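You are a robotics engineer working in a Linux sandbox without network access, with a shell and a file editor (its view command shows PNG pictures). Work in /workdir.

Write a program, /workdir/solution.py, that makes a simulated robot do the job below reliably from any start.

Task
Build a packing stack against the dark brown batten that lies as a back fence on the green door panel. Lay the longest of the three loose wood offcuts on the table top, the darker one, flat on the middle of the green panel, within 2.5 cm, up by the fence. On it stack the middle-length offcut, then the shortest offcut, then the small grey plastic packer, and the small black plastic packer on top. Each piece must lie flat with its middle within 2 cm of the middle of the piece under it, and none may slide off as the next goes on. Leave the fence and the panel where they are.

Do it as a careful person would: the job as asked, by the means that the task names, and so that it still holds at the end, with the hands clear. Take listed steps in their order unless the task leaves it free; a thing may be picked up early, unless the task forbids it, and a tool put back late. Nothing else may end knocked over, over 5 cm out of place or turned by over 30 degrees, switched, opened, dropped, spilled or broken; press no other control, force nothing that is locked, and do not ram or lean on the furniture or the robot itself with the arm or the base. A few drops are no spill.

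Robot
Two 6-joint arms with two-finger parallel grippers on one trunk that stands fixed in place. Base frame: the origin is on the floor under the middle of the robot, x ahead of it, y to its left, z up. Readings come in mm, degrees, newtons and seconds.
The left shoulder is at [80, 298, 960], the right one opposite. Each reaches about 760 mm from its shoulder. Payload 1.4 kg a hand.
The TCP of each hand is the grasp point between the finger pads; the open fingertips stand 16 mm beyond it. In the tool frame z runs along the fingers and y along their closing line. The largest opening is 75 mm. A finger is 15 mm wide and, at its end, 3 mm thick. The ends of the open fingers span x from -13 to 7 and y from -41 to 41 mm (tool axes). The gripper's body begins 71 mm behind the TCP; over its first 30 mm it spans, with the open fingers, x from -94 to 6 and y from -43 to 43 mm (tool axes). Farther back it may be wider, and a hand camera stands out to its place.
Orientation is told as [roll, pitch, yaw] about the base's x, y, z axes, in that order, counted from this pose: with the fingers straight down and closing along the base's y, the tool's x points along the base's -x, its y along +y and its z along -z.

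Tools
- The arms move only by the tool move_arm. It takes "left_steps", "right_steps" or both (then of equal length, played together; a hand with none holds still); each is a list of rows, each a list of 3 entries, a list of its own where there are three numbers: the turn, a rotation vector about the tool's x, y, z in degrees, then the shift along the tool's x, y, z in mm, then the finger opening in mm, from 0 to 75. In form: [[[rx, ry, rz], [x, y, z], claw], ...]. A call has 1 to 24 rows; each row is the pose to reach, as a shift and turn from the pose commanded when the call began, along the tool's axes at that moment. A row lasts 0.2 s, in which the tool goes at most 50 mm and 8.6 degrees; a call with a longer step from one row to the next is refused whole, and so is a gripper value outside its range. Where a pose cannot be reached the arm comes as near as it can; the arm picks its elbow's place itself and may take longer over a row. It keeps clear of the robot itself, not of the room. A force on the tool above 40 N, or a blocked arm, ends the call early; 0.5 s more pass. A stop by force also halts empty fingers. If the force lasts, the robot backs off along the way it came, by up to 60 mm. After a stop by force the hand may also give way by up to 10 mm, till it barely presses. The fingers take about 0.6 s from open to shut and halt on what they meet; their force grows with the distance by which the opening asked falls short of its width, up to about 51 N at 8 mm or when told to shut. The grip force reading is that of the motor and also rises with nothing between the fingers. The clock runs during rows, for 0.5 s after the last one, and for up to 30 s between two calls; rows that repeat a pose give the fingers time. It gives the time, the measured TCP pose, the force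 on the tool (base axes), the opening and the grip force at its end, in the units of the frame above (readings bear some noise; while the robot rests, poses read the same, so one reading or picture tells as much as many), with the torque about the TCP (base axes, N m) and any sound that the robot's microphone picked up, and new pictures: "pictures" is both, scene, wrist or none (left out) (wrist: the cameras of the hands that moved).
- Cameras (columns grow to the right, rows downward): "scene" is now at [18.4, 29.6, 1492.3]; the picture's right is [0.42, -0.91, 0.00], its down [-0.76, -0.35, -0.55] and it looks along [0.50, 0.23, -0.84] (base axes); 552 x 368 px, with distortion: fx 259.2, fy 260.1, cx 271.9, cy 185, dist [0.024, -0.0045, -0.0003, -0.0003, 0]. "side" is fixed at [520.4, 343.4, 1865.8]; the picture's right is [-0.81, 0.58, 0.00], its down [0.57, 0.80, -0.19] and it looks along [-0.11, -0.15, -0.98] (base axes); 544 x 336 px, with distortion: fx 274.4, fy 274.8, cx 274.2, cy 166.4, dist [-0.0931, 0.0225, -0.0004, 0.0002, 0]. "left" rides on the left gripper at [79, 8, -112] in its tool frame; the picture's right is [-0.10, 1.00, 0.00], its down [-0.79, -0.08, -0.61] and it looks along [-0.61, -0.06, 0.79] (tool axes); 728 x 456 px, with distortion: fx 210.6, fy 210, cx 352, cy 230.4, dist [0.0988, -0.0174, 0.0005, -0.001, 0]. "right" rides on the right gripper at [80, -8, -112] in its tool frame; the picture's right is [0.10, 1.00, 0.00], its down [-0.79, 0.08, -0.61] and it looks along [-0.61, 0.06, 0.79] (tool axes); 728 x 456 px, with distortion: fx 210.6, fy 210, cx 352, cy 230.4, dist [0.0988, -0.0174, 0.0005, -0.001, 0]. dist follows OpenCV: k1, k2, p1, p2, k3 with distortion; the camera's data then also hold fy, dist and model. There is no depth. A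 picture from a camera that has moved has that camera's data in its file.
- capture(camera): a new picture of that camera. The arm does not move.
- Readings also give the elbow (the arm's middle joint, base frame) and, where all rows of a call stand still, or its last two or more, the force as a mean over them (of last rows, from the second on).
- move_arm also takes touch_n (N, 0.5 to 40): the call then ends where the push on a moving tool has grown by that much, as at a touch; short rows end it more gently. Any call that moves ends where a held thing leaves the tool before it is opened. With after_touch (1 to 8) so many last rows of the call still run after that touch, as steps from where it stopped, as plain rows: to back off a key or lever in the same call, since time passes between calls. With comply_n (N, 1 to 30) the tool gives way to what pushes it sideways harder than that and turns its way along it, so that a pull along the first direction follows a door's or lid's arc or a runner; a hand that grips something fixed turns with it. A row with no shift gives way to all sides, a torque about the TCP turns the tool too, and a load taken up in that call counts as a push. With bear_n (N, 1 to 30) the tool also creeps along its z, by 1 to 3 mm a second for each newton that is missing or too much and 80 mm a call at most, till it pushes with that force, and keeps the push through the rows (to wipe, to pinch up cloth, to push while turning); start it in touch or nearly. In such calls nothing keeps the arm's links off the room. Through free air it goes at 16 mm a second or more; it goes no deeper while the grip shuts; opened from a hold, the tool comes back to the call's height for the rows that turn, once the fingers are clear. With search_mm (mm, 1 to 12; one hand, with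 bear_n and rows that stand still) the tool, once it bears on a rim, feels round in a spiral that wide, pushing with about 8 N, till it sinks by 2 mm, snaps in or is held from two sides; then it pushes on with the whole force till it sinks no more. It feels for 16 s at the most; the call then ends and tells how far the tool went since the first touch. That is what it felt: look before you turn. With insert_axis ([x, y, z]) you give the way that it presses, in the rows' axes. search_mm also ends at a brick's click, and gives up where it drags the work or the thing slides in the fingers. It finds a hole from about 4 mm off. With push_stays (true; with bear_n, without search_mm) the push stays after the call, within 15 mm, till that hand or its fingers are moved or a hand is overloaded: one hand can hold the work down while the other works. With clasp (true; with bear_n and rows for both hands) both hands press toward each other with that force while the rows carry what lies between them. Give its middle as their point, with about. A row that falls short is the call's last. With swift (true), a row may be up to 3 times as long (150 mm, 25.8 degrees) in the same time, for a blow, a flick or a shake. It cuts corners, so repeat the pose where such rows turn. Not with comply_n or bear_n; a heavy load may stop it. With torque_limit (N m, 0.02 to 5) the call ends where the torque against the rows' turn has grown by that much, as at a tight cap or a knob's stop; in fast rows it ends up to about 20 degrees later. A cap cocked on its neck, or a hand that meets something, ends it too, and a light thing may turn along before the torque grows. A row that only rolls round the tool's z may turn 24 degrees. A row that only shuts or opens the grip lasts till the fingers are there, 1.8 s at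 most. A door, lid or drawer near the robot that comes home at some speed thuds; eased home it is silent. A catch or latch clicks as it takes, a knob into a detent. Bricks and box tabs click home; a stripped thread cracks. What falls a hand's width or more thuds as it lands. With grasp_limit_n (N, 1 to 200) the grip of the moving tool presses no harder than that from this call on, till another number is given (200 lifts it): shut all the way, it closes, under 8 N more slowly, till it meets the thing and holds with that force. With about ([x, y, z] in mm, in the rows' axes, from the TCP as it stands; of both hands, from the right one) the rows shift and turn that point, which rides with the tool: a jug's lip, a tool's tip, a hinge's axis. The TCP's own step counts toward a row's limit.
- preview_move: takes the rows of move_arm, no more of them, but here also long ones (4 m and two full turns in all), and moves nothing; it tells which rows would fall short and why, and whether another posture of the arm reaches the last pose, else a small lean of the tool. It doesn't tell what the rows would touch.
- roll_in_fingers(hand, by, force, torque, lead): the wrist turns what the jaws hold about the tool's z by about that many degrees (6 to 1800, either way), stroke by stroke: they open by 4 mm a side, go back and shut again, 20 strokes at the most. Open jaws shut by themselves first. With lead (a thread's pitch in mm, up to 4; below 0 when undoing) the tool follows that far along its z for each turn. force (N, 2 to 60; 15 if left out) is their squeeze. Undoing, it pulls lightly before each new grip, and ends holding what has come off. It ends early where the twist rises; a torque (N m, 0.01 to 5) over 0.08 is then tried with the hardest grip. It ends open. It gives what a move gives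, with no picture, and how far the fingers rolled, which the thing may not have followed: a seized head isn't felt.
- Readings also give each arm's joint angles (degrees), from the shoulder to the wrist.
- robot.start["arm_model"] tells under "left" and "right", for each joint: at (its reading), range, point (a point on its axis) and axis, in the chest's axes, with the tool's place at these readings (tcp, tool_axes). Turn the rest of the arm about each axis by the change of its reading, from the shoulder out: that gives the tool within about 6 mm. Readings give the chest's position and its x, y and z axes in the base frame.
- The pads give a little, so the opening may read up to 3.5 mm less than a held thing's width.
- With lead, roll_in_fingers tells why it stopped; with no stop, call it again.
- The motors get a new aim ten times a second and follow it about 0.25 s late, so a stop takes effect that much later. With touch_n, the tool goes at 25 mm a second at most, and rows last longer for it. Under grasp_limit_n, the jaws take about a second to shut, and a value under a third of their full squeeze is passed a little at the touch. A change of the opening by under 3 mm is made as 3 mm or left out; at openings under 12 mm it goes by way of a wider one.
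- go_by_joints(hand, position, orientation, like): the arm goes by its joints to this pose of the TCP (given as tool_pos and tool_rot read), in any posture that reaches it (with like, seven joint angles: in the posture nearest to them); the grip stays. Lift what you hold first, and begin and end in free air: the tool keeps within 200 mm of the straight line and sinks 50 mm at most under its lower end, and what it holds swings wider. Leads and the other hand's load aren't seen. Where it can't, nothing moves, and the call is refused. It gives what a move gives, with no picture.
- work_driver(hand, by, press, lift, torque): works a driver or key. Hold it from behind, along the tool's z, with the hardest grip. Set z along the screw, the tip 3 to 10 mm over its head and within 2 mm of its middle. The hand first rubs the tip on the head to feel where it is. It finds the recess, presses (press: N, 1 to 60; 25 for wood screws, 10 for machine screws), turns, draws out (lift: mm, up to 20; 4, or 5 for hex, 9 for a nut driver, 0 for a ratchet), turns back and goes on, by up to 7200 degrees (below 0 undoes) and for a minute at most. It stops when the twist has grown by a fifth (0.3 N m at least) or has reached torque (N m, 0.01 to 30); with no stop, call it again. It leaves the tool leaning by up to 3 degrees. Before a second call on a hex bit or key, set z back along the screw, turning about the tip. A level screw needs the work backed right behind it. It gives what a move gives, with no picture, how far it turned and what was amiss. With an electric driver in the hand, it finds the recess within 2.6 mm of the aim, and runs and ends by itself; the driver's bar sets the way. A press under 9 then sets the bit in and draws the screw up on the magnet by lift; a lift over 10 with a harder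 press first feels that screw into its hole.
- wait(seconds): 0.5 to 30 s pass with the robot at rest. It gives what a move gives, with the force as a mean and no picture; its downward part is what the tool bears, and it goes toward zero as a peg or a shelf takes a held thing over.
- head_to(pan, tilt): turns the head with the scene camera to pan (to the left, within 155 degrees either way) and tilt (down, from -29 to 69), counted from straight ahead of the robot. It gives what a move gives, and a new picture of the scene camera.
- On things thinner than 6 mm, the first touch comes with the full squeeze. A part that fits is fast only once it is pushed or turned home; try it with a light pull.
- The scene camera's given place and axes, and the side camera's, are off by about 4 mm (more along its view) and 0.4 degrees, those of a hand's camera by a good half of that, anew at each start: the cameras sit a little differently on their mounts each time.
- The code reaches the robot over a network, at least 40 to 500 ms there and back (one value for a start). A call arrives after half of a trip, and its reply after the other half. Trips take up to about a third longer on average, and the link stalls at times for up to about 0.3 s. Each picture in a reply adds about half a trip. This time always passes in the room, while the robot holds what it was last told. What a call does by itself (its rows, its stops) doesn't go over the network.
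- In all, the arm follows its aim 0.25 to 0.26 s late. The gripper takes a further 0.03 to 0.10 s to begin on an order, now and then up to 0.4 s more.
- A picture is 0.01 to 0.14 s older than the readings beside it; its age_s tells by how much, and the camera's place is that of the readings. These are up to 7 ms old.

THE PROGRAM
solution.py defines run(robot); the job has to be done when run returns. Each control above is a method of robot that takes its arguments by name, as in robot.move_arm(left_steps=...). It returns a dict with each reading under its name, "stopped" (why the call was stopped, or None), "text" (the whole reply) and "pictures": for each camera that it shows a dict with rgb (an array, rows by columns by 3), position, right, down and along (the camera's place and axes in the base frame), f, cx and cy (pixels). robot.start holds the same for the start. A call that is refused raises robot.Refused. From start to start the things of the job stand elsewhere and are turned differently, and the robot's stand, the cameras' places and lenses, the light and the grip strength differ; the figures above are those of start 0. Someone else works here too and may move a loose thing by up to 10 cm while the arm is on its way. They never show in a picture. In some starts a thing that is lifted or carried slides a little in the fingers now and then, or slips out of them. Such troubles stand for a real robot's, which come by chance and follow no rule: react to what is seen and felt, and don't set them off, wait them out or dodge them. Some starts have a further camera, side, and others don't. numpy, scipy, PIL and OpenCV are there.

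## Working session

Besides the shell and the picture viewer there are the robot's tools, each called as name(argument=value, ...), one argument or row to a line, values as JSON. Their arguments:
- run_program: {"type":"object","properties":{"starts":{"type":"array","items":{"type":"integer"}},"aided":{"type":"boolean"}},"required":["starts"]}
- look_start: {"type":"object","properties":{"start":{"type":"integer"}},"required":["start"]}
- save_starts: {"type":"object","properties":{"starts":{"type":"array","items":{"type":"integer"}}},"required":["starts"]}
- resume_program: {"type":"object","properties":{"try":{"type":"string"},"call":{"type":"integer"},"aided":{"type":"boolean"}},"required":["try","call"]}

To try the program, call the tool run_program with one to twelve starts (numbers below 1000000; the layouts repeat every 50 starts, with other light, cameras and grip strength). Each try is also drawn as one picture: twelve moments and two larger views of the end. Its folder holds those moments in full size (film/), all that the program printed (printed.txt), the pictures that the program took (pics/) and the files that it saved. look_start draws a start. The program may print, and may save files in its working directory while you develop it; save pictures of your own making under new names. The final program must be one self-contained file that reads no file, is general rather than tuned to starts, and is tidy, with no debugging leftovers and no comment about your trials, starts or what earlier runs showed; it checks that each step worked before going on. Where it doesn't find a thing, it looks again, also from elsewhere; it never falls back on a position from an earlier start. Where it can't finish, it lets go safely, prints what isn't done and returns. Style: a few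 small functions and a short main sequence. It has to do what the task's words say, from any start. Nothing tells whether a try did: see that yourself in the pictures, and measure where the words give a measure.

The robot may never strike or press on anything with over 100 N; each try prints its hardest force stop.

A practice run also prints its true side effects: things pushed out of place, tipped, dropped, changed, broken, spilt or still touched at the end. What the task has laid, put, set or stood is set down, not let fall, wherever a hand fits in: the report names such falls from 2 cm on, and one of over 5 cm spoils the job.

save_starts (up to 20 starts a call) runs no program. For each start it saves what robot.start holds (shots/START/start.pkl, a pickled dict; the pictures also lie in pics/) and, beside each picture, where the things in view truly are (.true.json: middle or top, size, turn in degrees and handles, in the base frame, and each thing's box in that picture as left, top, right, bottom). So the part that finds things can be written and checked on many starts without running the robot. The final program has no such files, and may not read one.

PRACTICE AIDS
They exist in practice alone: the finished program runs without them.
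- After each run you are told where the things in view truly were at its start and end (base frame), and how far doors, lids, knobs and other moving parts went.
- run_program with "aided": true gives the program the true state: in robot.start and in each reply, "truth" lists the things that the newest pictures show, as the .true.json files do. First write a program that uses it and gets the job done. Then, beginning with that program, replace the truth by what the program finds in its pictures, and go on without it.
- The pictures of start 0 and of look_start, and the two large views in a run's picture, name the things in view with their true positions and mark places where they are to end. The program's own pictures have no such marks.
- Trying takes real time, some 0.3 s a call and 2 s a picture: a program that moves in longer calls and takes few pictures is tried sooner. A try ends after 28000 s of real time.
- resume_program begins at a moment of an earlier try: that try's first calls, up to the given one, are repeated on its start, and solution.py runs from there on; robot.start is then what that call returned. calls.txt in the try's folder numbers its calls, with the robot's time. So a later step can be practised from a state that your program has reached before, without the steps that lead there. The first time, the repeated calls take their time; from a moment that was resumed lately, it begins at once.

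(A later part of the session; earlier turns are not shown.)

```bash
cd /workdir/dev; cat job.py
```

```text
ORDER = ["long offcut", "middle offcut", "short offcut", "grey packer", "black packer"]
KINDS = dict(zip(ORDER, [OAK, PLY, PINE, PACKER, PACKER]), block=BLOCK)
PAD = frame([2, 0, -9])
FINGER = [(15, -7, 4), (4, -14, 7), (-8, -22, 9), (-20, -30, 13), (-32, -38, 19), (-56, -48, 29)]
BODY = np.concatenate([(outline(size, count) + middle).reshape(-1, 3) for size, count, middle in [
    ((116, 100, 40), 4, (-44, 0, -86)), ((50, 56, 50), 2, (80, 0, -118)), ((110, 110, 130), 2, (-44, 0, -200))]])
GRID_LO, GRID = np.array([-200.0, -1000]), (800, 1000)
LEANS = frame(turn=[[a, 0, 0] for a in (0, 3, -3, 6, -6, 10, -10, 15, -15)] + [[0, a, 0] for a in (3, -3, 7, -7)])
Move = namedtuple("Move", "cost hand grip end")


def hand_cloud(opening):
    """Points on the outside of the hand, in the tool frame."""
    fingers = [(x, side * (opening / 2 + y), z) for side in (1, -1) for z, back, thick in FINGER for x in (back, 5) for y in (0, thick)]
    return np.concatenate([fingers, BODY])


def clearance(heights, poses, cloud):
    """How far the lowest of the points stays above what lies under it, for each pose."""
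    points = apply(poses, cloud)
    i, j = np.moveaxis(((points[..., :2] - GRID_LO) / RES + 0.5).astype(int).clip(0, np.array(GRID) - 1), -1, 0)
    return (points[..., 2] - heights[i, j]).min(-1)


def grips_for(kind):
    """Tool poses, in a piece's frame, that take it across its width; with the cost of each."""
    length, _, height = kind.size
    along, flip, tilt = (a.ravel() for a in np.meshgrid([0, -0.22, 0.22], [0, 180], [-30, -20, -10, 0, 10, 20, 30, 37, 43]))
    place = frame(np.outer(along, [length, 0, 0]) + [0, 0, 7 + (2 if kind is PACKER else 5) - height / 2])
    return place @ turn(2, flip) @ turn(1, 180 - tilt) @ PAD, 5 * abs(along) + (tilt / 28) ** 2


def presses_for(kind, toward):
    """Tool poses, in a piece's frame, that rest the shut fingertips on its middle and point along `toward`."""
    flip, tilt = (a.ravel() for a in np.meshgrid([90, -90], [10, 25, 35, 43, 50, 56]))
    place = frame([0, 0, kind.size[2] / 2 + 4], [0, 0, toward])
    return place @ turn(1, 180 - tilt) @ turn(2, flip) @ frame([1, 0, -15]), (tilt / 40) ** 2


def strain(side, tools):
    """A cost that grows as the joints near their stops, and is infinite beyond them."""
    q = joints(side, tools)
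    room = np.minimum(q - LOWER_STOPS, UPPER_STOPS - q) / [10, 10, 26, 10, 10, 14]
    return np.where(room.min(-1) > 0, 6 * ((1 - room).clip(0) ** 2).sum(-1), np.inf)


def options(side, error, heights, kind, spots, grips, slacks, leans=LEANS[:1], give=2.5):
    """For a piece at each spot and each grip on it: the cost, and the best tool pose and finger opening.

    The piece may lean, which rocks an edge of it up; `give` is the rock in mm that costs one unit."""
    leaned = spots @ leans[:, None]
    rock = abs(leaned[..., 2, :2]) @ kind.size[:2] / 2 - abs(spots[..., 2, :2]) @ kind.size[:2] / 2
    tools = raised(leaned, abs(rock))[:, :, None] @ grips
    costs = (rock[..., None] / give) ** 2 + strain(side, tools @ inv(error))
    openings, todo = np.zeros(costs.shape), np.isfinite(costs)
    for opening, price in slacks:
        free = todo.copy()
        free[todo] = clearance(heights, tools[todo], hand_cloud(opening)) > -3
        costs[free] += price
        openings[free], todo[free] = opening, False
    costs[todo] = np.inf
    best = (costs.argmin(0), *np.indices(costs.shape[1:]))
    return costs[best], tools[best], openings[best]


class Scene:
    """What lies where, in the frame of the bench's map."""

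    def __init__(self, head):
        self.panel = find_panel(head)
        self.bench = Bench(head, self.panel)
        self.pieces, self.stacked = {}, []
        self.bench.learn(head, self.boxes())
        self.find_others(head)

    def find_others(self, head):
        """Mark where pots, tins and the like hide the bench."""
        self.bench.grain(head, self.boxes())
        self.others = cv2.morphologyEx(np.uint8(head.other), cv2.MORPH_OPEN, np.ones((20, 20)))

    def boxes(self, without=None):
        return [(self.panel @ P, size) for P, size in PANEL_PARTS] + [(T, KINDS[n].size) for n, T in self.pieces.items() if n != without]

    def find_all(self, views):
        """Find the loose pieces on the bench, the plainest to see first, and what else stands on it."""
        self.pieces = {name: self.pieces[name] for name in self.stacked}
        for name in ["grey packer", "black packer", "short offcut", "block", "long offcut", "middle offcut"]:
            if name not in self.stacked:
                T, score = candidates(views, KINDS[name], TABLE, self.bench.lo, self.bench.hi - [110, 0], self.boxes(), 3)[0]
                note('find_all', name, T[:3, 3], heading(T), score)  #dbg
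                if score > 0.8:
                    self.pieces[name] = T
        self.tell_packers(views)
        self.find_others(views[0])

    def tell_packers(self, views):
        """The grey packer shows lighter and a little greener than the black one."""
        grey, black = ORDER[3:]
        if grey in self.stacked or grey not in self.pieces or black not in self.pieces:
            return
        legs = np.array([apply(self.pieces[n], [[x, y, 5] for x in range(-28, 29, 4) for y in (-12, 12)]) for n in (grey, black)])
        shades = [np.median(view.at(view.log, view.project(legs)), axis=1) @ [-4.67, 10.33, -4.67]
                  for view in views if view.shows(legs, self.boxes()[:2]).mean(1).min() > 0.8]
        note('shades', [round(float(a - b), 2) for a, b in shades])  #dbg
        if sum(a - b for a, b in shades) < 0:
            self.pieces[grey], self.pieces[black] = self.pieces[black], self.pieces[grey]

    def heights(self, without, margin, walls=True):
        """A map of how high things stand, each grown by a margin in mm."""
        heights = np.full(GRID, TABLE + 0.5, np.float32)
        i, j = np.rint((self.bench.lo - GRID_LO) / RES).astype(int)
        k, m = np.add(self.others.shape, [i, j])
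        heights[i:k, j:m] = TABLE + 70.0 * self.others
        heights[k - 65:] = TABLE + 135
        if walls:
            heights[:, m:] = TABLE + 900
        for top, corners in sorted(((c[:, 2].max(), c) for c in (apply(T, outline(size, 2, 0)).reshape(-1, 3) for T, size in self.boxes(without))),
                                   key=lambda box: box[0]):
            cv2.fillConvexPoly(heights, cv2.convexHull(np.rint((corners[:, 1::-1] - GRID_LO[::-1]) / RES).astype(np.int32)), float(top))
        return cv2.dilate(heights, cv2.getStructuringElement(cv2.MORPH_ELLIPSE, (int(margin / RES) * 2 + 1,) * 2))

    def goals(self, name):
        """Poses in which a piece lies right on the stack, with the cost of each."""
        place = ORDER.index(name)
        under = self.pieces[ORDER[place - 1]] if place else self.panel @ frame([0, 4, 0])
        level = TABLE + PANEL[2] + sum(KINDS[n].size[2] for n in ORDER[:place])
        shift, flip = (a.ravel() for a in np.meshgrid([0, -9, 9], [0, 180]))
        middle = frame([*under[:2, 3], level + KINDS[name].size[2] / 2], [0, 0, heading(under)])
        return middle @ frame(np.outer(shift, [1, 0, 0])) @ turn(2, flip), abs(shift) / 3

    def misfit(self, name):
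        """How far a piece's middle lies from where it belongs, and how far it leans."""
        T = self.pieces[name]
        return np.linalg.norm((T - self.goals(name)[0][0])[:3, 3]), np.degrees(np.arccos(min(T[2, 2], 1)))

    def bare(self, name, spots, margin):
        """Which of the spots are free bench top for a piece."""
        size = np.array(KINDS[name].size)
        sole = [[x, y, -0.5] for x in np.linspace(-0.5, 0.5, 11) for y in (-0.5, 0, 0.5)] * size
        return clearance(self.heights(name, margin), spots, sole) > -0.25


class Plan:
    """The cheapest way to get a piece onto the stack: at once, by way of a free spot, or after sliding it nearer."""

    def __init__(self, scene, name, doubt=0):
        self.scene, self.name, self.kind, self.doubt = scene, name, KINDS[name], doubt
        self.heights = scene.heights(name, 2)
        width = self.kind.size[1]
        self.wide, self.narrow = [(width + 28, 0), (width + 17, 0.8), (width + 9, 3)], [(width + 16, 0), (width + 9, 0.2), (width + 4, 1)]
        self.grips, self.prices = grips_for(self.kind)

    def taking(self, side, spots, grips, error=frame(), leans=LEANS[:1]):
        return options(side, error, self.heights, self.kind, spots, grips, self.wide, leans, self.kind.size[2] / 10)

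    def putting(self, side, spots, grips, error=frame(), leans=LEANS[:1]):
        return options(side, error, self.heights, self.kind, spots, grips, self.narrow, leans)

    def pressing(self, side, spots, grips, error=frame(), leans=None):
        return options(side, error, self.heights, self.kind, spots, grips, [(0, 0)])

    def stacking(self, side, grips):
        """For each grip, the cost of laying the piece on the stack, and the pose to lay it in."""
        goals, prices = self.scene.goals(self.name)
        costs = self.putting(side, goals, grips, leans=LEANS)[0] + prices[:, None]
        return costs.min(0), goals[costs.argmin(0)]

    def prepare(self):
        """Scatter free spots over the bench; for each grip, find the cost of going on with the piece in hand."""
        bench = self.scene.bench
        places = RNG.uniform([*bench.lo, TABLE + self.kind.size[2] / 2], [bench.lo[0] + 450, bench.hi[1], TABLE + self.kind.size[2] / 2], (2500, 3))
        spots = frame(places) @ turn(2, RNG.uniform(0, 360, len(places)))
        self.spots = spots[self.scene.bare(self.name, spots, 24)][:500]
        direct = {side: self.stacking(side, self.grips)[0] + self.prices for side in SHOULDER}
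        there = {side: self.taking(side, self.spots, self.grips)[0] for side in SHOULDER}
        self.rest = 7 + np.min([(there[side] + direct[side]).min(1) for side in SHOULDER], axis=0)
        self.rest += np.linalg.norm((self.spots - self.scene.pieces[self.name])[:, :2, 3], axis=1) / 200
        self.onward = {side: np.minimum(direct[side], (there[side] + self.rest[:, None]).min(0, initial=np.inf) + self.prices) for side in SHOULDER}

    def first_move(self):
        self.prepare()
        now, moves = self.scene.pieces[self.name], []
        for side in SHOULDER:
            costs = self.taking(side, now[None], self.grips, leans=LEANS[:7])[0][0] + self.onward[side] + RNG.uniform(0, self.doubt, len(self.grips))
            moves.append(Move(costs.min(), side, self.grips[costs.argmin()], None))
        if min(move.cost for move in moves) > 6 and self.name not in self.scene.stacked:
            moves += self.slides(now)
        note('moves', self.name, [(round(float(m.cost), 1), m.hand, m.end is not None) for m in moves])  #dbg
        return min(moves, key=lambda move: move.cost)

    def slides(self, now):
        """Each hand's best way to slide the piece straight along the bench."""
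        angle, length = np.radians(np.arange(0, 360, 15))[:, None], np.arange(0, 201, 20)
        ends = frame(np.stack([np.cos(angle) * length, np.sin(angle) * length, 0 * angle * length], -1)) @ raised(now, TABLE + self.kind.size[2] / 2 - now[2, 3])
        ends, free = ends.reshape(-1, 4, 4), np.ones(ends.shape[:2], bool)
        free[:, 1:] = self.scene.bare(self.name, ends, 6).reshape(free.shape)[:, 1:]
        rest = np.min([(self.taking(side, ends, self.grips, leans=LEANS[:3])[0] + self.onward[side]).min(1) for side in SHOULDER], axis=0)
        for side in SHOULDER:
            out = apply(inv(now), SHOULDER[side])
            presses, prices = presses_for(self.kind, np.degrees(np.arctan2(-out[1], -out[0])))
            costs = self.pressing(side, ends, presses)[0].reshape(free.shape + (-1,)) + prices + RNG.uniform(0, self.doubt, len(prices))
            costs = np.maximum.accumulate(np.where(free[..., None], costs, np.inf), axis=1) + 4 + length[:, None] / 100
            nearer = 40 + np.linalg.norm(ends[:, :2, 3] - SHOULDER[side][:2], axis=1) / 10
            costs[:, 0] = np.inf
            costs = costs.reshape(len(ends), -1) + (np.minimum(rest, nearer) + ~self.scene.bare(self.name, ends, 16))[:, None]
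            end, press = np.unravel_index(costs.argmin(), costs.shape)
            yield Move(costs.min(), side, presses[press], ends[end])

    def destination(self, side, grip):
        """Where a piece held in this grip goes next, and whether that is the stack."""
        cost, goal = self.stacking(side, grip[None])
        if cost[0] > 7:
            self.prepare()
            costs = self.putting(side, self.spots, grip[None], leans=LEANS[:5])[0][:, 0] + np.minimum(self.rest, 60)
            if costs.min() < cost[0]:
                return self.spots[costs.argmin()], False
        return goal[0], True


class Job:
    def __init__(self, robot):
        self.robot = robot
        self.hands = {side: Hand(robot, side) for side in SHOULDER}
        self.scene = self.held = None

    def look(self, hand):
        """Take a picture with a hand and place it by the bench's grain, which tells where the hand truly is."""
        return self.place(hand, hand.picture())

    def place(self, hand, view):
        boxes = self.scene.boxes()
        for reach, spread in ((24, [6, 6, 5, 2.5, 2.5, 2.5]), (6, [2, 2, 2, .8, .8, .8]), (3, [1, 1, 1, .4, .4, .4])):
            match = self.scene.bench.register(view, boxes, hand.pose[:3, 3], reach, spread)
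        note('look', hand.side, match, hand.pose[:3, 3], (view.T @ inv(hand.eye) - hand.pose)[:3, 3], (view.T @ inv(hand.eye) - hand.reading)[:3, 3], apart(view.T @ inv(hand.eye), hand.reading)[1])  #dbg
        if match > 0.15:
            hand.error = inv(hand.reading) @ view.T @ inv(hand.eye)
        view.T = hand.pose @ hand.eye
        if match > 0.25:
            self.scene.bench.learn(view, boxes)
        return view

    def travel(self, hand, target, mm=30):
        """Go to a pose by the joints, just high enough over what lies on the way and clear of the wall."""
        cloud = hand_cloud(max(hand.opening, hand.width))
        if self.held:
            cloud = np.concatenate([cloud, apply(inv(self.held[2]), outline(KINDS[self.held[1]].size, 8, 0)).reshape(-1, 3)])
        start, target = hand.pose, within_reach(hand.side, target)
        ends = joints(hand.side, np.array([start, target]))
        path = tool_at(hand.side, np.linspace(*ends, int(abs(ends[1] - ends[0]).max() / 2) + 3))
        path[:, 2, 3] = np.linspace(start[2, 3], target[2, 3], len(path))
        path = within_reach(hand.side, path)
        if self.scene:
            def smooth(need):
                return uniform_filter1d(maximum_filter1d(need.clip(0), 7), 5)
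            path[:, 1, 3] -= smooth(apply(path, cloud)[..., 1].max(1) + 20 - self.scene.bench.hi[1])
            path[:, 2, 3] += smooth(24 - clearance(self.scene.heights(self.held and self.held[1], 24, walls=False), path, cloud))
        hand.follow([*path[::2], path[-1], target], mm)

    def park(self, hand):
        """Lift a hand clear and fold its arm out of the head's view."""
        q = joints(hand.side, hand.pose)
        if q[1] > -25:
            hand.follow([raised(hand.pose, 50)])
            self.travel(hand, tool_at(hand.side, [5 * np.sign(SHOULDER[hand.side][1]), -35, 82, 45, 0, 0]), 40)

    def survey(self):
        """Look over the whole bench with the head and both hands, and find everything on it."""
        for hand in self.hands.values():
            self.park(hand)
        views = [View(self.robot.head_to(pan=0, tilt=58)["pictures"]["scene"])]
        first = self.scene is None
        self.scene = self.scene or Scene(views[0])
        self.scene.find_others(views[0])
        for side, hand in self.hands.items():
            hand.opening, shots = 75, []
            for x, z in ((300, 1070), (470, 1050)):
                self.travel(hand, frame([x, 0.88 * SHOULDER[side][1], z], [0, 160, 0]), 40)
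                shots.append((hand.picture(), hand.reading))
            if first:
                hand.calibrate([view for view, _ in shots])
            for view, hand.reading in shots:
                view.T = hand.pose @ hand.eye
                views.append(self.place(hand, view))
            self.park(hand)
        self.scene.panel = fit(views, self.scene.panel, PANEL_PARTS, [3, 3, 1])[0]
        self.scene.find_all(views)
        note('panel', self.scene.panel[:3, 3], heading(self.scene.panel), 'bench', self.scene.bench.lo, self.scene.bench.hi)  #dbg

    def spot(self, view, name):
        """Bring a loose piece's pose up to date from a view; gives how far it is from where it was."""
        scene, kind = self.scene, KINDS[name]
        old, others = scene.pieces[name], scene.boxes(name)
        T = fit([view], old, [(frame(), kind.size)], [5, 3, 2], others)[0]
        found = [(T, likeness([view], T, kind, others) + 0.15)]
        if old[2, 3] < TABLE + kind.size[2]:
            found += candidates([view], kind, TABLE, old[:2, 3] - 120, old[:2, 3] + 120, others, 2)
        T, score = max(found, key=lambda f: f[1])
        note('spot', name, (T - old)[:3, 3], heading(T), [round(float(f[1]), 2) for f in found])  #dbg
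        if score < 0.5:
            del scene.pieces[name]
            raise Trouble(f"the {name} is not where it was")
        scene.pieces[name] = T @ turn(2, 180 * (T[:3, 0] @ old[:3, 0] < 0))
        return np.linalg.norm((T - old)[:3, 3])

    def approach(self, hand, name, move, aim):
        """Bring the hand just over a piece, looking on the way that the piece stays put. Gives the pose to go down to."""
        def aimed(error):
            cost, tool, opening = (a[0, 0] for a in aim(hand.side, self.scene.pieces[name][None], move.grip[None], error, LEANS[:7]))
            note('aim', cost, tool[:3, 3], opening)  #dbg
            if not np.isfinite(cost):
                raise Trouble(f"no room to reach the {name}")
            hand.opening = opening
            return tool

        over = 0 if move.end is not None else KINDS[name].size[2]
        self.travel(hand, raised(aimed(frame()), over + 45))
        for height, limit in ((over + 22, 30), (over + 8, 8)):
            if self.spot(self.look(hand), name) > limit:
                raise Trouble(f"the {name} has moved")
            tool = aimed(hand.error)
            hand.settle(raised(tool, height), 2.0 if hand.opening > KINDS[name].size[1] + 12 else 1.2)
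        return tool

    def take(self, hand, name, move, plan):
        """Grip a piece, with the fingertips just off the bench, and lift it."""
        kind, tool = KINDS[name], self.approach(hand, name, move, plan.taking)
        hand.settle(tool, 2.5, 2, 8)
        if self.spot(self.look(hand), name) > 6:
            raise Trouble(f"the {name} has moved")
        hand.settle(tool, 1.5, 4, 8)
        note('grasp at', (hand.pose - tool)[:3, 3], apart(hand.pose, tool)[1])  #dbg
        hand.set_opening(0)
        note('width', hand.width)  #dbg
        if not -5 < hand.width - kind.size[1] < 6:
            raise Trouble(f"the fingers missed the {name}")
        self.held = hand, name, inv(self.scene.pieces[name]) @ hand.pose
        if name in self.scene.stacked:
            self.scene.stacked.remove(name)
        hand.send([raised(hand.command, 15), raised(hand.pose @ inv(hand.error), 32)], 12)

    def look_at_load(self):
        """Look with the hand that holds a piece, and measure how the piece sits in its fingers."""
        hand, name, grip = self.held
        kind = KINDS[name]
        if hand.width < kind.size[1] - 8:
            raise Trouble(f"the {name} slipped out")
        self.scene.pieces[name] = hand.pose @ inv(grip)
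        view = self.look(hand)
        T = hand.pose @ inv(grip)
        fits = [fit([view], T, [(frame(), kind.size)], spread, axes=range(6))[0] for spread in ([3, 1.5, 2, 2, 1.5, 1], [9, 1.5, 4, 3, 7, 1.5])]
        scores = [likeness([view], F, kind) for F in fits]
        self.scene.pieces[name] = F = fits[np.argmax(np.add(scores, [0.05, 0]))]
        note('load', (inv(T) @ F)[:3, 3], Rot.from_matrix((inv(T) @ F)[:3, :3]).as_rotvec(degrees=True), np.round(scores, 2).tolist(), 'at', F[:3, 3])  #dbg
        self.held = hand, name, inv(F) @ hand.pose
        return self.held[2]

    def put(self):
        """Carry the held piece to the stack, or to a spot where it can be taken anew, and set it down."""
        hand, name, _ = self.held
        grip = self.look_at_load()
        plan = Plan(self.scene, name)
        end, on_stack = plan.destination(hand.side, grip)
        note('destination', end[:3, 3], heading(end), on_stack)  #dbg

        def aimed(error):
            cost, tool, opening = (a[0, 0] for a in plan.putting(hand.side, end[None], self.held[2][None], error, LEANS))
            note('aim', cost, tool[:3, 3], opening)  #dbg
            if not np.isfinite(cost):
                raise Trouble(f"no room to lay the {name} down")
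            return tool, opening

        self.travel(hand, raised(aimed(frame())[0], 35), 22)
        for height in (14, 5):
            self.look_at_load()
            tool, opening = aimed(hand.error)
            hand.settle(raised(tool, height), 1.5)
        hand.settle(raised(tool, -1), 2, 2, 6)
        note('release at', (hand.pose - tool)[:3, 3], apart(hand.pose, tool)[1])  #dbg
        self.scene.pieces[name] = frame([*(hand.pose @ inv(self.held[2]))[:2, 3], end[2, 3]], [0, 0, heading(end)])
        self.release(opening)
        self.spot(self.look(hand), name)
        if on_stack:
            self.scene.stacked.append(name)
            note('MISFIT', name, *self.scene.misfit(name), self.scene.pieces[name][:3, 3])  #dbg

    def release(self, opening):
        hand, self.held = self.held[0], None
        hand.set_opening(opening)
        hand.send([raised(hand.command, 20), raised(hand.reading, 65)], 12)

    def slide(self, hand, name, move, plan):
        """Rest the shut fingertips on a piece and draw it along the bench."""
        tool = self.approach(hand, name, move, plan.pressing)
        hand.send([raised(hand.command, -24)], 8)
        way = frame([*(move.end - self.scene.pieces[name])[:2, 3], 0])
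        note('pressed', (hand.pose - tool)[:3, 3], 'way', way[:3, 3])  #dbg
        hand.send([way @ hand.command], 10)
        self.scene.pieces[name] = frame([*(hand.pose - tool)[:2, 3], 0]) @ self.scene.pieces[name]
        hand.send([raised(hand.reading, 70)], 15)
        self.spot(self.look(hand), name)

    def next_piece(self):
        """The lowest piece that does not lie right on the stack yet."""
        return next((n for n in ORDER if n not in self.scene.stacked or not (np.array(self.scene.misfit(n)) < [13, 5]).all()), None)

    def step(self, name, doubt):
        if self.held:
            return self.put()
        if name not in self.scene.pieces:
            self.survey()
        if name not in self.scene.pieces:
            raise Trouble(f"the {name} is nowhere in sight")
        plan = Plan(self.scene, name, doubt)
        move = plan.first_move()
        if not np.isfinite(move.cost):
            raise Trouble(f"no way to reach the {name}")
        for side, hand in self.hands.items():
            if side != move.hand:
                self.park(hand)
        (self.take if move.end is None else self.slide)(self.hands[move.hand], name, move, plan)

    def recover(self):
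        """After trouble: keep hold of what is still held; otherwise back away."""
        if self.held and self.held[0].width < KINDS[self.held[1]].size[1] - 8:
            del self.scene.pieces[self.held[1]]
            self.held = None
        for hand in self.hands.values():
            if hand.pose[2, 3] < TABLE + 150:
                if not self.held and hand.width > hand.opening + 5:
                    hand.set_opening(hand.width + 8)
                hand.send([raised(hand.reading, 40)], 15)


def run(robot):
    job = Job(robot)
    job.survey()
    troubles = Counter()
    for _ in range(40):
        name = job.next_piece()
        if name is None or troubles[name] > 3:
            break
        try:
            job.step(name, troubles[name])
        except Trouble as trouble:
            print(trouble)
            note('TROUBLE', trouble)  #dbg
            troubles[name] += 1
            job.recover()
    for hand in job.hands.values():
        job.park(hand)
    print(f"Not done: the {name} and what goes on it." if name else "The stack is built.")
```

```bash
cd /workdir; ls runs; ls runs/009_start8; cut -c1-190 runs/009_start8/notes.txt | sed -n 1,150p
```

```text
003_start3
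004_start0
004_start19
004_start3
004_start8
005_start1
005_start10
005_start13
005_start2
005_start20
005_start23
005_start31
005_start5
006_start19
006_start20
007_start2
007_start3
007_start8
008_start3
009_start3
009_start8
calls.txt
film
film.png
log.pkl
notes.txt
pics
printed.txt
snap.pkl
solution.py
[9 20] mount [ 1.7  0.4 -1.2]
[9 20] look left 0.66 [ 300.1  264.4 1075.6] [ 2.9 -3.6 -0.5] [ 2.9 -3.6 -0.5] 1.70
[9 20] look left 0.66 [ 472.8  259.3 1050.9] [-0.2 -1.5 -0.3] [ 2.7 -5.1 -0.9] 1.52
[15 38] mount [ 0.4 -0.3 -2.8]
[15 38] look right 0.64 [ 303.3 -264.4 1073.3] [ 5.7 -3.1  1.7] [ 5.7 -3.1  1.7] 0.72
[15 38] look right 0.63 [ 474.8 -264.7 1053.2] [ 0.9 -0.2  0.6] [ 6.5 -3.3  2.2] 0.66
[18 51] find_all grey packer [ 729.5 -406.6  805. ] 90.98 2.02
[18 51] find_all black packer [ 520.  -463.9  805. ] 89.99 1.82
[18 51] find_all short offcut [ 301.5 -303.3  809.5] 90.08 1.88
[18 51] find_all block [ 407.6 -561.5  815. ] 21.93 1.18
[18 51] find_all long offcut [348.7 298.9 809.5] 90.12 1.18
[18 51] find_all middle offcut [442.6 206.6 809.5] 90.11 1.51
[18 51] shades [-0.63, -0.66]
[18 51] panel [402.6 -58.9 808. ] 79.98 bench [ 289.4 -630.7] [939.4 619.3]
[18 51] moves long offcut [(1.5, 'left', False), (5.2, 'right', False)]
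[18 51] aim 0.00 [348.7 294.  819.8] 70.00
[21 89] look left 0.72 [351.5 295.1 886.3] [ 0.3 -6.7  2.1] [ 5.4 -4.2  1.1] 1.87
[21 89] spot long offcut [ 0.1 -2.4  0. ] 90.42 [1.32, 0.87, 0.62]
[21 89] aim 0.00 [348.9 291.6 819.8] 70.00
[21 89] settle [ 2.9 -3.3 27.5] 1.42 lead [-2.8 -1.1 -2.5]
[22 92] settle [-1.4 -1.6  0.8] 0.18 lead [-1.4  0.7 -3.3]
[23 93] settle [-1.  -0.5 -1.6] 0.16 lead [-0.3  1.2 -1.8]
[24 93] look left 0.72 [348.  291.2 858.6] [-0.  -1.4 -0.1] [ 5.4 -5.6  0.8] 1.75
[24 93] spot long offcut [-0.4 -1.   0. ] 90.93 [1.3, 0.86, 0.79]
[24 93] aim 0.00 [348.5 290.6 819.8] 70.00
[24 93] settle [-0.5 -0.8 11.7] 0.81 lead [-0.5  1.1 -1.2]
[25 96] settle [1.8 0.3 2.6] 0.53 lead [-2.3  0.8 -3.8]
[26 97] settle [-2.1  0.1 -2.8] 0.48 lead [-0.1  0.6 -1. ]
[27 98] settle [-2.4 -0.1 -2.8] 0.40 lead [2.3 0.7 1.9]
[28 99] settle [-0.2  0.1  0.1] 0.36 lead [2.6 0.6 1.8]
[28 99] settle [-0.2  0.1 27.1] 0.36 lead [2.6 0.6 1.8]
[29 100] settle [4.3 0.3 5.8] 1.22 lead [-1.7  0.3 -3.9]
[31 102] look left 0.60 [348.9 290.6 818.4] [-0.   1.9  0. ] [ 5.5 -3.7  0.8] 1.76
[31 102] spot long offcut [-0.  -2.6  0. ] 90.21 [1.51, 1.37, 0.55]
[31 102] settle [ 0.4  1.8 -1.3] 0.12 lead [-2.2  0.4 -2.5]
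[32 104] settle [-0.3  0.5 -1. ] 0.05 lead [-1.9 -0.1 -1.5]
[32 104] grasp at [-0.3  0.5 -1. ] 0.05
[33 106] width 41.30
[35 108] look left 0.77 [344.4 291.7 845.9] [0. 0. 0.] [ 5.5 -3.7  0.7] 1.76
[35 108] load [-0.5  0.6 -0.7] [ 4.4 -0.9 -0.1] [1.41, 1.36] at [344.1 293.2 836. ]
[35 108] destination [398.7 -58.2 825.5] -100.02 True
[35 108] aim 1.00 [399.5 -57.  835.4] 46.00
[38 119] look left 0.81 [403.4 -56.9 872.2] [10.2 -7.1 -1.7] [ 5.6 -2.5 -0.4] 1.87
[38 119] load [-1.2 -0.6  4.1] [-3.5  1.9 -0.1] [0.81, 0.7] at [412.5 -64.  864.7]
[38 119] aim 1.00 [399.6 -57.9 831.4] 46.00
[38 119] settle [14.  -6.2 25.5] 3.55 lead [-4.  -0.1 -1.8]
[39 122] settle [-0.5  2.7 -6.8] 1.06 lead [-3.4 -2.8  4.8]
[40 123] settle [-2.8  0.3 -4.5] 0.57 lead [-0.7 -3.1  9.3]
[41 124] settle [-1.5 -0.5 -1.4] 0.35 lead [ 0.7 -2.6 10.7]
[42 125] settle [-0.9  0.9  0.6] 0.30 lead [ 1.6 -3.5 10.1]
[43 125] look left 0.82 [398.3 -57.4 845.8] [-2.   1.9 -0.1] [ 3.6 -0.7 -0.1] 1.89
[43 125] load [ 1.6  0.5 -2.6] [ 1.  -1.4 -0.4] [0.81, 0.72] at [395.6 -57.3 837.2]
[43 125] aim 1.00 [399.5 -56.5 834. ] 46.00
[43 125] settle [-3.2  1.1  6.6] 1.66 lead [ 2.  -3.1 10.3]
[44 127] settle [ 2.2 -2.7 11.6] 1.43 lead [-0.1 -0.7 -1.4]
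[45 128] settle [0.9 0.4 1.4] 0.09 lead [-1.  -1.  -2.9]
[46 130] settle [ 0.5 -0.5  0.1] 0.26 lead [-1.6 -0.5 -3. ]
[46 130] settle [ 0.5 -0.5  6.1] 0.26 lead [-1.6 -0.5 -3. ]
[47 131] settle [ 1.5 -1.8  3.1] 0.75 lead [-3.1  1.3 -6.1]
[48 132] release at [ 1.2 -1.8  2.1] 0.61
[51 136] look left 0.78 [400.5 -57.  892.9] [ 0. -2.  0.] [ 3.6 -2.6 -0.1] 1.90
[51 136] spot long offcut [-5.1 -5.2  0. ] -98.25 [1.21]
[51 136] MISFIT long offcut 7.96 0.00 [394.9 -65.2 825.5]
[51 136] moves middle offcut [(1.1, 'left', False), (4.5, 'right', False)]
[51 136] aim 0.00 [442.6 203.  820.5] 70.00
[54 148] look left 0.64 [441.1 201.1 878.4] [ 9.7 -6.1  1.1] [ 5.8 -4.1  0.8] 1.44
[54 148] spot middle offcut [ 0.8 -0.3  0. ] 89.87 [1.5, 1.35, 0.6]
[54 148] aim 0.00 [443.4 202.7 820.5] 70.00
[54 148] settle [ 7.4 -7.7 18. ] 0.88 lead [1.5 2.  6.2]
[55 151] settle [ 0.7 -0.9  2.3] 0.34 lead [0.8 2.8 3.9]
[56 152] settle [-1.7  1.1  1.5] 0.27 lead [2.5 1.7 2.4]
[57 154] settle [-0.7  0.3  1.4] 0.17 lead [3.2 1.4 1. ]
[58 154] look left 0.74 [442.8 203.  862.7] [0. 0. 0.] [ 5.8 -4.1  0.8] 1.44
[58 154] spot middle offcut [-0.1  0.2  0. ] 90.21 [1.13, 1.33, 0.79]
[58 154] aim 0.00 [443.3 202.9 820.5] 70.00
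[58 154] settle [-0.5  0.1 15.2] 0.27 lead [3.1 1.5 1.2]
[59 157] settle [3.8 0.1 6.2] 1.39 lead [-0.6  1.4 -5.1]
[60 158] settle [-0.   0.5 -0.6] 0.16 lead [-0.7  0.9 -4.5]
[60 158] settle [-0.   0.5 26.4] 0.16 lead [-0.7  0.9 -4.5]
[61 159] settle [ 0.4 -0.8  0.7] 0.22 lead [-1.1  1.7 -5.2]
[62 159] look left 0.75 [443.8 202.3 820.5] [0.3 0.6 0.6] [ 6.1 -3.4  1.4] 1.65
[62 159] spot middle offcut [-0.2 -0.2  0. ] 90.25 [1.36, 0.8, 0.5]
[62 159] settle [0.7 0.1 0.6] 0.09 lead [-1.2  1.5 -4.5]
[62 159] grasp at [0.7 0.1 0.6] 0.09
[63 163] width 41.20
[65 165] look left 0.71 [439.1 204.7 843.4] [0. 0. 0.] [ 6.2 -3.4  1.2] 1.65
[65 165] load [ 0.7  0.1 -0.1] [ 1.7 -0.   0.2] [0.97, 0.68] at [438.6 207.9 832.4]
[65 165] destination [394.9 -65.2 844.5] -98.25 True
[65 165] aim 1.28 [394.9 -62.  856.6] 46.00
[68 176] look left 0.82 [396.3 -59.6 891.9] [10.8 -6.4 -1.1] [ 5.2 -2.2  0.1] 1.91
[68 176] load [ 0.  -0.1  0.9] [-2.9  0.3  0.2] [0.98, 0.98] at [407.1 -69.2 880.7]
[68 176] aim 1.00 [395.  -61.9 854.6] 46.00
[68 176] settle [12.  -4.2 22.3] 1.32 lead [-1.5 -2.5 -0.3]
[69 179] settle [-2.1  0.4 -7.9] 0.74 lead [ 0.6 -2.8  7.6]
[70 180] settle [-1.8  1.  -4. ] 0.76 lead [ 2.3 -3.7 11.7]
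[71 181] settle [-0.1  0.3  0.6] 0.37 lead [ 2.3 -3.8 11.2]
[72 181] look left 0.87 [395.2 -62.  868.7] [-1.4  0.3  0.4] [ 3.7 -2.1  0.5] 1.77
[72 181] load [-0.1 -0.8 -0.8] [-1.5  0.3 -0.6] [0.88, 1.14] at [392.7 -64.8 858.2]
[72 181] aim 0.20 [395.5 -62.  855.4] 51.00
[72 181] settle [-1.8  0.4  8.8] 2.14 lead [ 2.  -3.4 11.6]
[73 184] settle [ 1.3 -2.1  3.1] 0.76 lead [ 0.4 -1.2  8.6]
[74 185] settle [0.8 0.3 1.1] 0.32 lead [-0.3 -1.7  7.5]
[74 185] settle [0.8 0.3 7.1] 0.32 lead [-0.3 -1.7  7.5]
[75 186] settle [-0.3  0.9  4.3] 0.32 lead [ 0.  -2.6  3.3]
[76 187] release at [-0.6  1.   3. ] 0.15
[79 192] look left 0.76 [396.4 -60.1 927.8] [ 2.1 -0.7 -0.2] [ 5.8 -2.7  0.4] 1.53
[79 192] spot middle offcut [3.8 0.6 0. ] -97.56 [1.74]
[79 192] MISFIT middle offcut 3.66 0.00 [398.2 -63.5 844.5]
[79 192] moves short offcut [(11.3, 'left', False), (0.0, 'right', False)]
[82 202] aim 0.00 [ 301.5 -305.3  821. ] 70.00
[84 208] look right 0.71 [ 300.2 -306.9  887. ] [  3.9 -12.5  -0.1] [ 7.3 -5.6 -0.3] 1.21
[84 208] spot short offcut [ 1.2 -0.8  0. ] 90.19 [1.89, 1.74, 0.72]
[84 208] aim 0.00 [ 302.7 -306.1  821. ] 70.00
[84 208] settle [  1.4 -13.1  24.6] 2.25 lead [ 1.4  1.5 -1.9]
[85 211] settle [ 1.6  0.7 -1.3] 0.69 lead [-0.3  0.9 -0.6]
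[86 212] settle [ 1.2  0.7 -1.2] 0.43 lead [-1.4  0.2  0.6]
[87 212] look right 0.76 [ 302.  -305.3  860.7] [ 0. -0.  0.] [ 7.4 -5.5 -0.5] 1.21
[87 212] spot short offcut [-0.1  0.5  0. ] 90.22 [1.83, 1.68, 0.83]
[87 212] aim 0.00 [ 302.5 -305.7  821. ] 70.00
[87 212] settle [-0.5  0.3 12.7] 0.46 lead [0.4 0.1 0.7]
[88 215] settle [3.  0.3 3. ] 0.27 lead [-2.6 -0.2 -2.3]
[89 216] settle [-1.1 -0.  -0.8] 0.19 lead [-1.5 -0.2 -1.4]
[89 216] settle [-1.1 -0.  26.2] 0.19 lead [-1.5 -0.2 -1.4]
[90 218] settle [ 0.4 -0.1  0.3] 0.24 lead [-1.9 -0.1 -1.7]
[91 218] look right 0.78 [ 301.5 -305.6  821. ] [-0.   1.8  0. ] [ 7.3 -3.7 -0.5] 1.20
[91 218] spot short offcut [0.3 1.  0. ] 89.58 [1.26, 0.84, 0.47]
[91 218] settle [-1.   1.9  0. ] 0.19 lead [-0.5 -0.3 -1.4]
[92 220] settle [ 0.4 -0.3 -0. ] 0.37 lead [-0.8  0.  -1.4]
[92 220] grasp at [ 0.4 -0.3 -0. ] 0.37
[93 222] width 41.00
[95 224] look right 0.79 [ 298.  -305.9  848.2] [ 0.  -1.6 -0.2] [ 7.4 -5.3 -0.8] 1.23
[95 224] load [-0.2 -0.2  0.2] [ 1.1 -0.1  0.5] [0.98, 0.98] at [ 298.1 -304.6  837.2]
[95 224] destination [398.2 -63.5 863.5] 82.44 True
[95 224] aim 0.00 [397.3 -66.4 874.3] 58.00
[97 230] look right 0.62 [395.8 -67.1 908.2] [-0.4  1.1 -0.6] [ 6.2 -5.1 -1.2] 0.75
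[97 230] load [-0.9 -0.7  2.9] [ 1.2 -4.9 -0.9] [1.0, 1.13] at [396.7 -64.1 899.7]
[97 230] aim 0.00 [396.7 -64.8 871.6] 58.00
[97 230] settle [-1.3 -1.2 22.6] 4.91 lead [1.6 0.7 1. ]
[98 232] settle [3.  1.9 3.5] 1.07 lead [-1.4 -1.1 -2.5]
[99 233] settle [ 0.9 -0.1 -0.4] 0.36 lead [-2.3 -1.1 -2. ]
[100 233] look right 0.66 [395.3 -64.8 884.8] [ 0.2  0.4 -0.5] [ 6.4 -4.8 -1.1] 0.83
[100 233] load [-0. -0.  1.] [-1.4 -0.  -0.1] [1.14, 1.13] at [397.  -63.2 877.2]
[100 233] aim 0.00 [396.8 -64.8 870.6] 58.00
[100 233] settle [-1.4  0.4  8.4] 1.65 lead [ 0.  -1.2 -1.6]
[101 236] settle [ 1.3 -0.3  6.7] 0.78 lead [-1.3 -0.8 -8.4]
[102 237] settle [1.  0.2 5.5] 0.48 lead [ -2.4  -1.  -13.9]
[103 238] settle [0.5 1.2 5.4] 0.51 lead [ -2.9  -2.3 -19.3]
[104 239] settle [0.5 1.2 2.7] 0.37 lead [ -3.5  -3.6 -22. ]
[105 240] settle [0.4 0.7 6. ] 0.37 lead [ -4.   -4.3 -22. ]
[106 242] settle [0.2 1.2 5.5] 0.14 lead [ -4.2  -5.6 -27.5]
```

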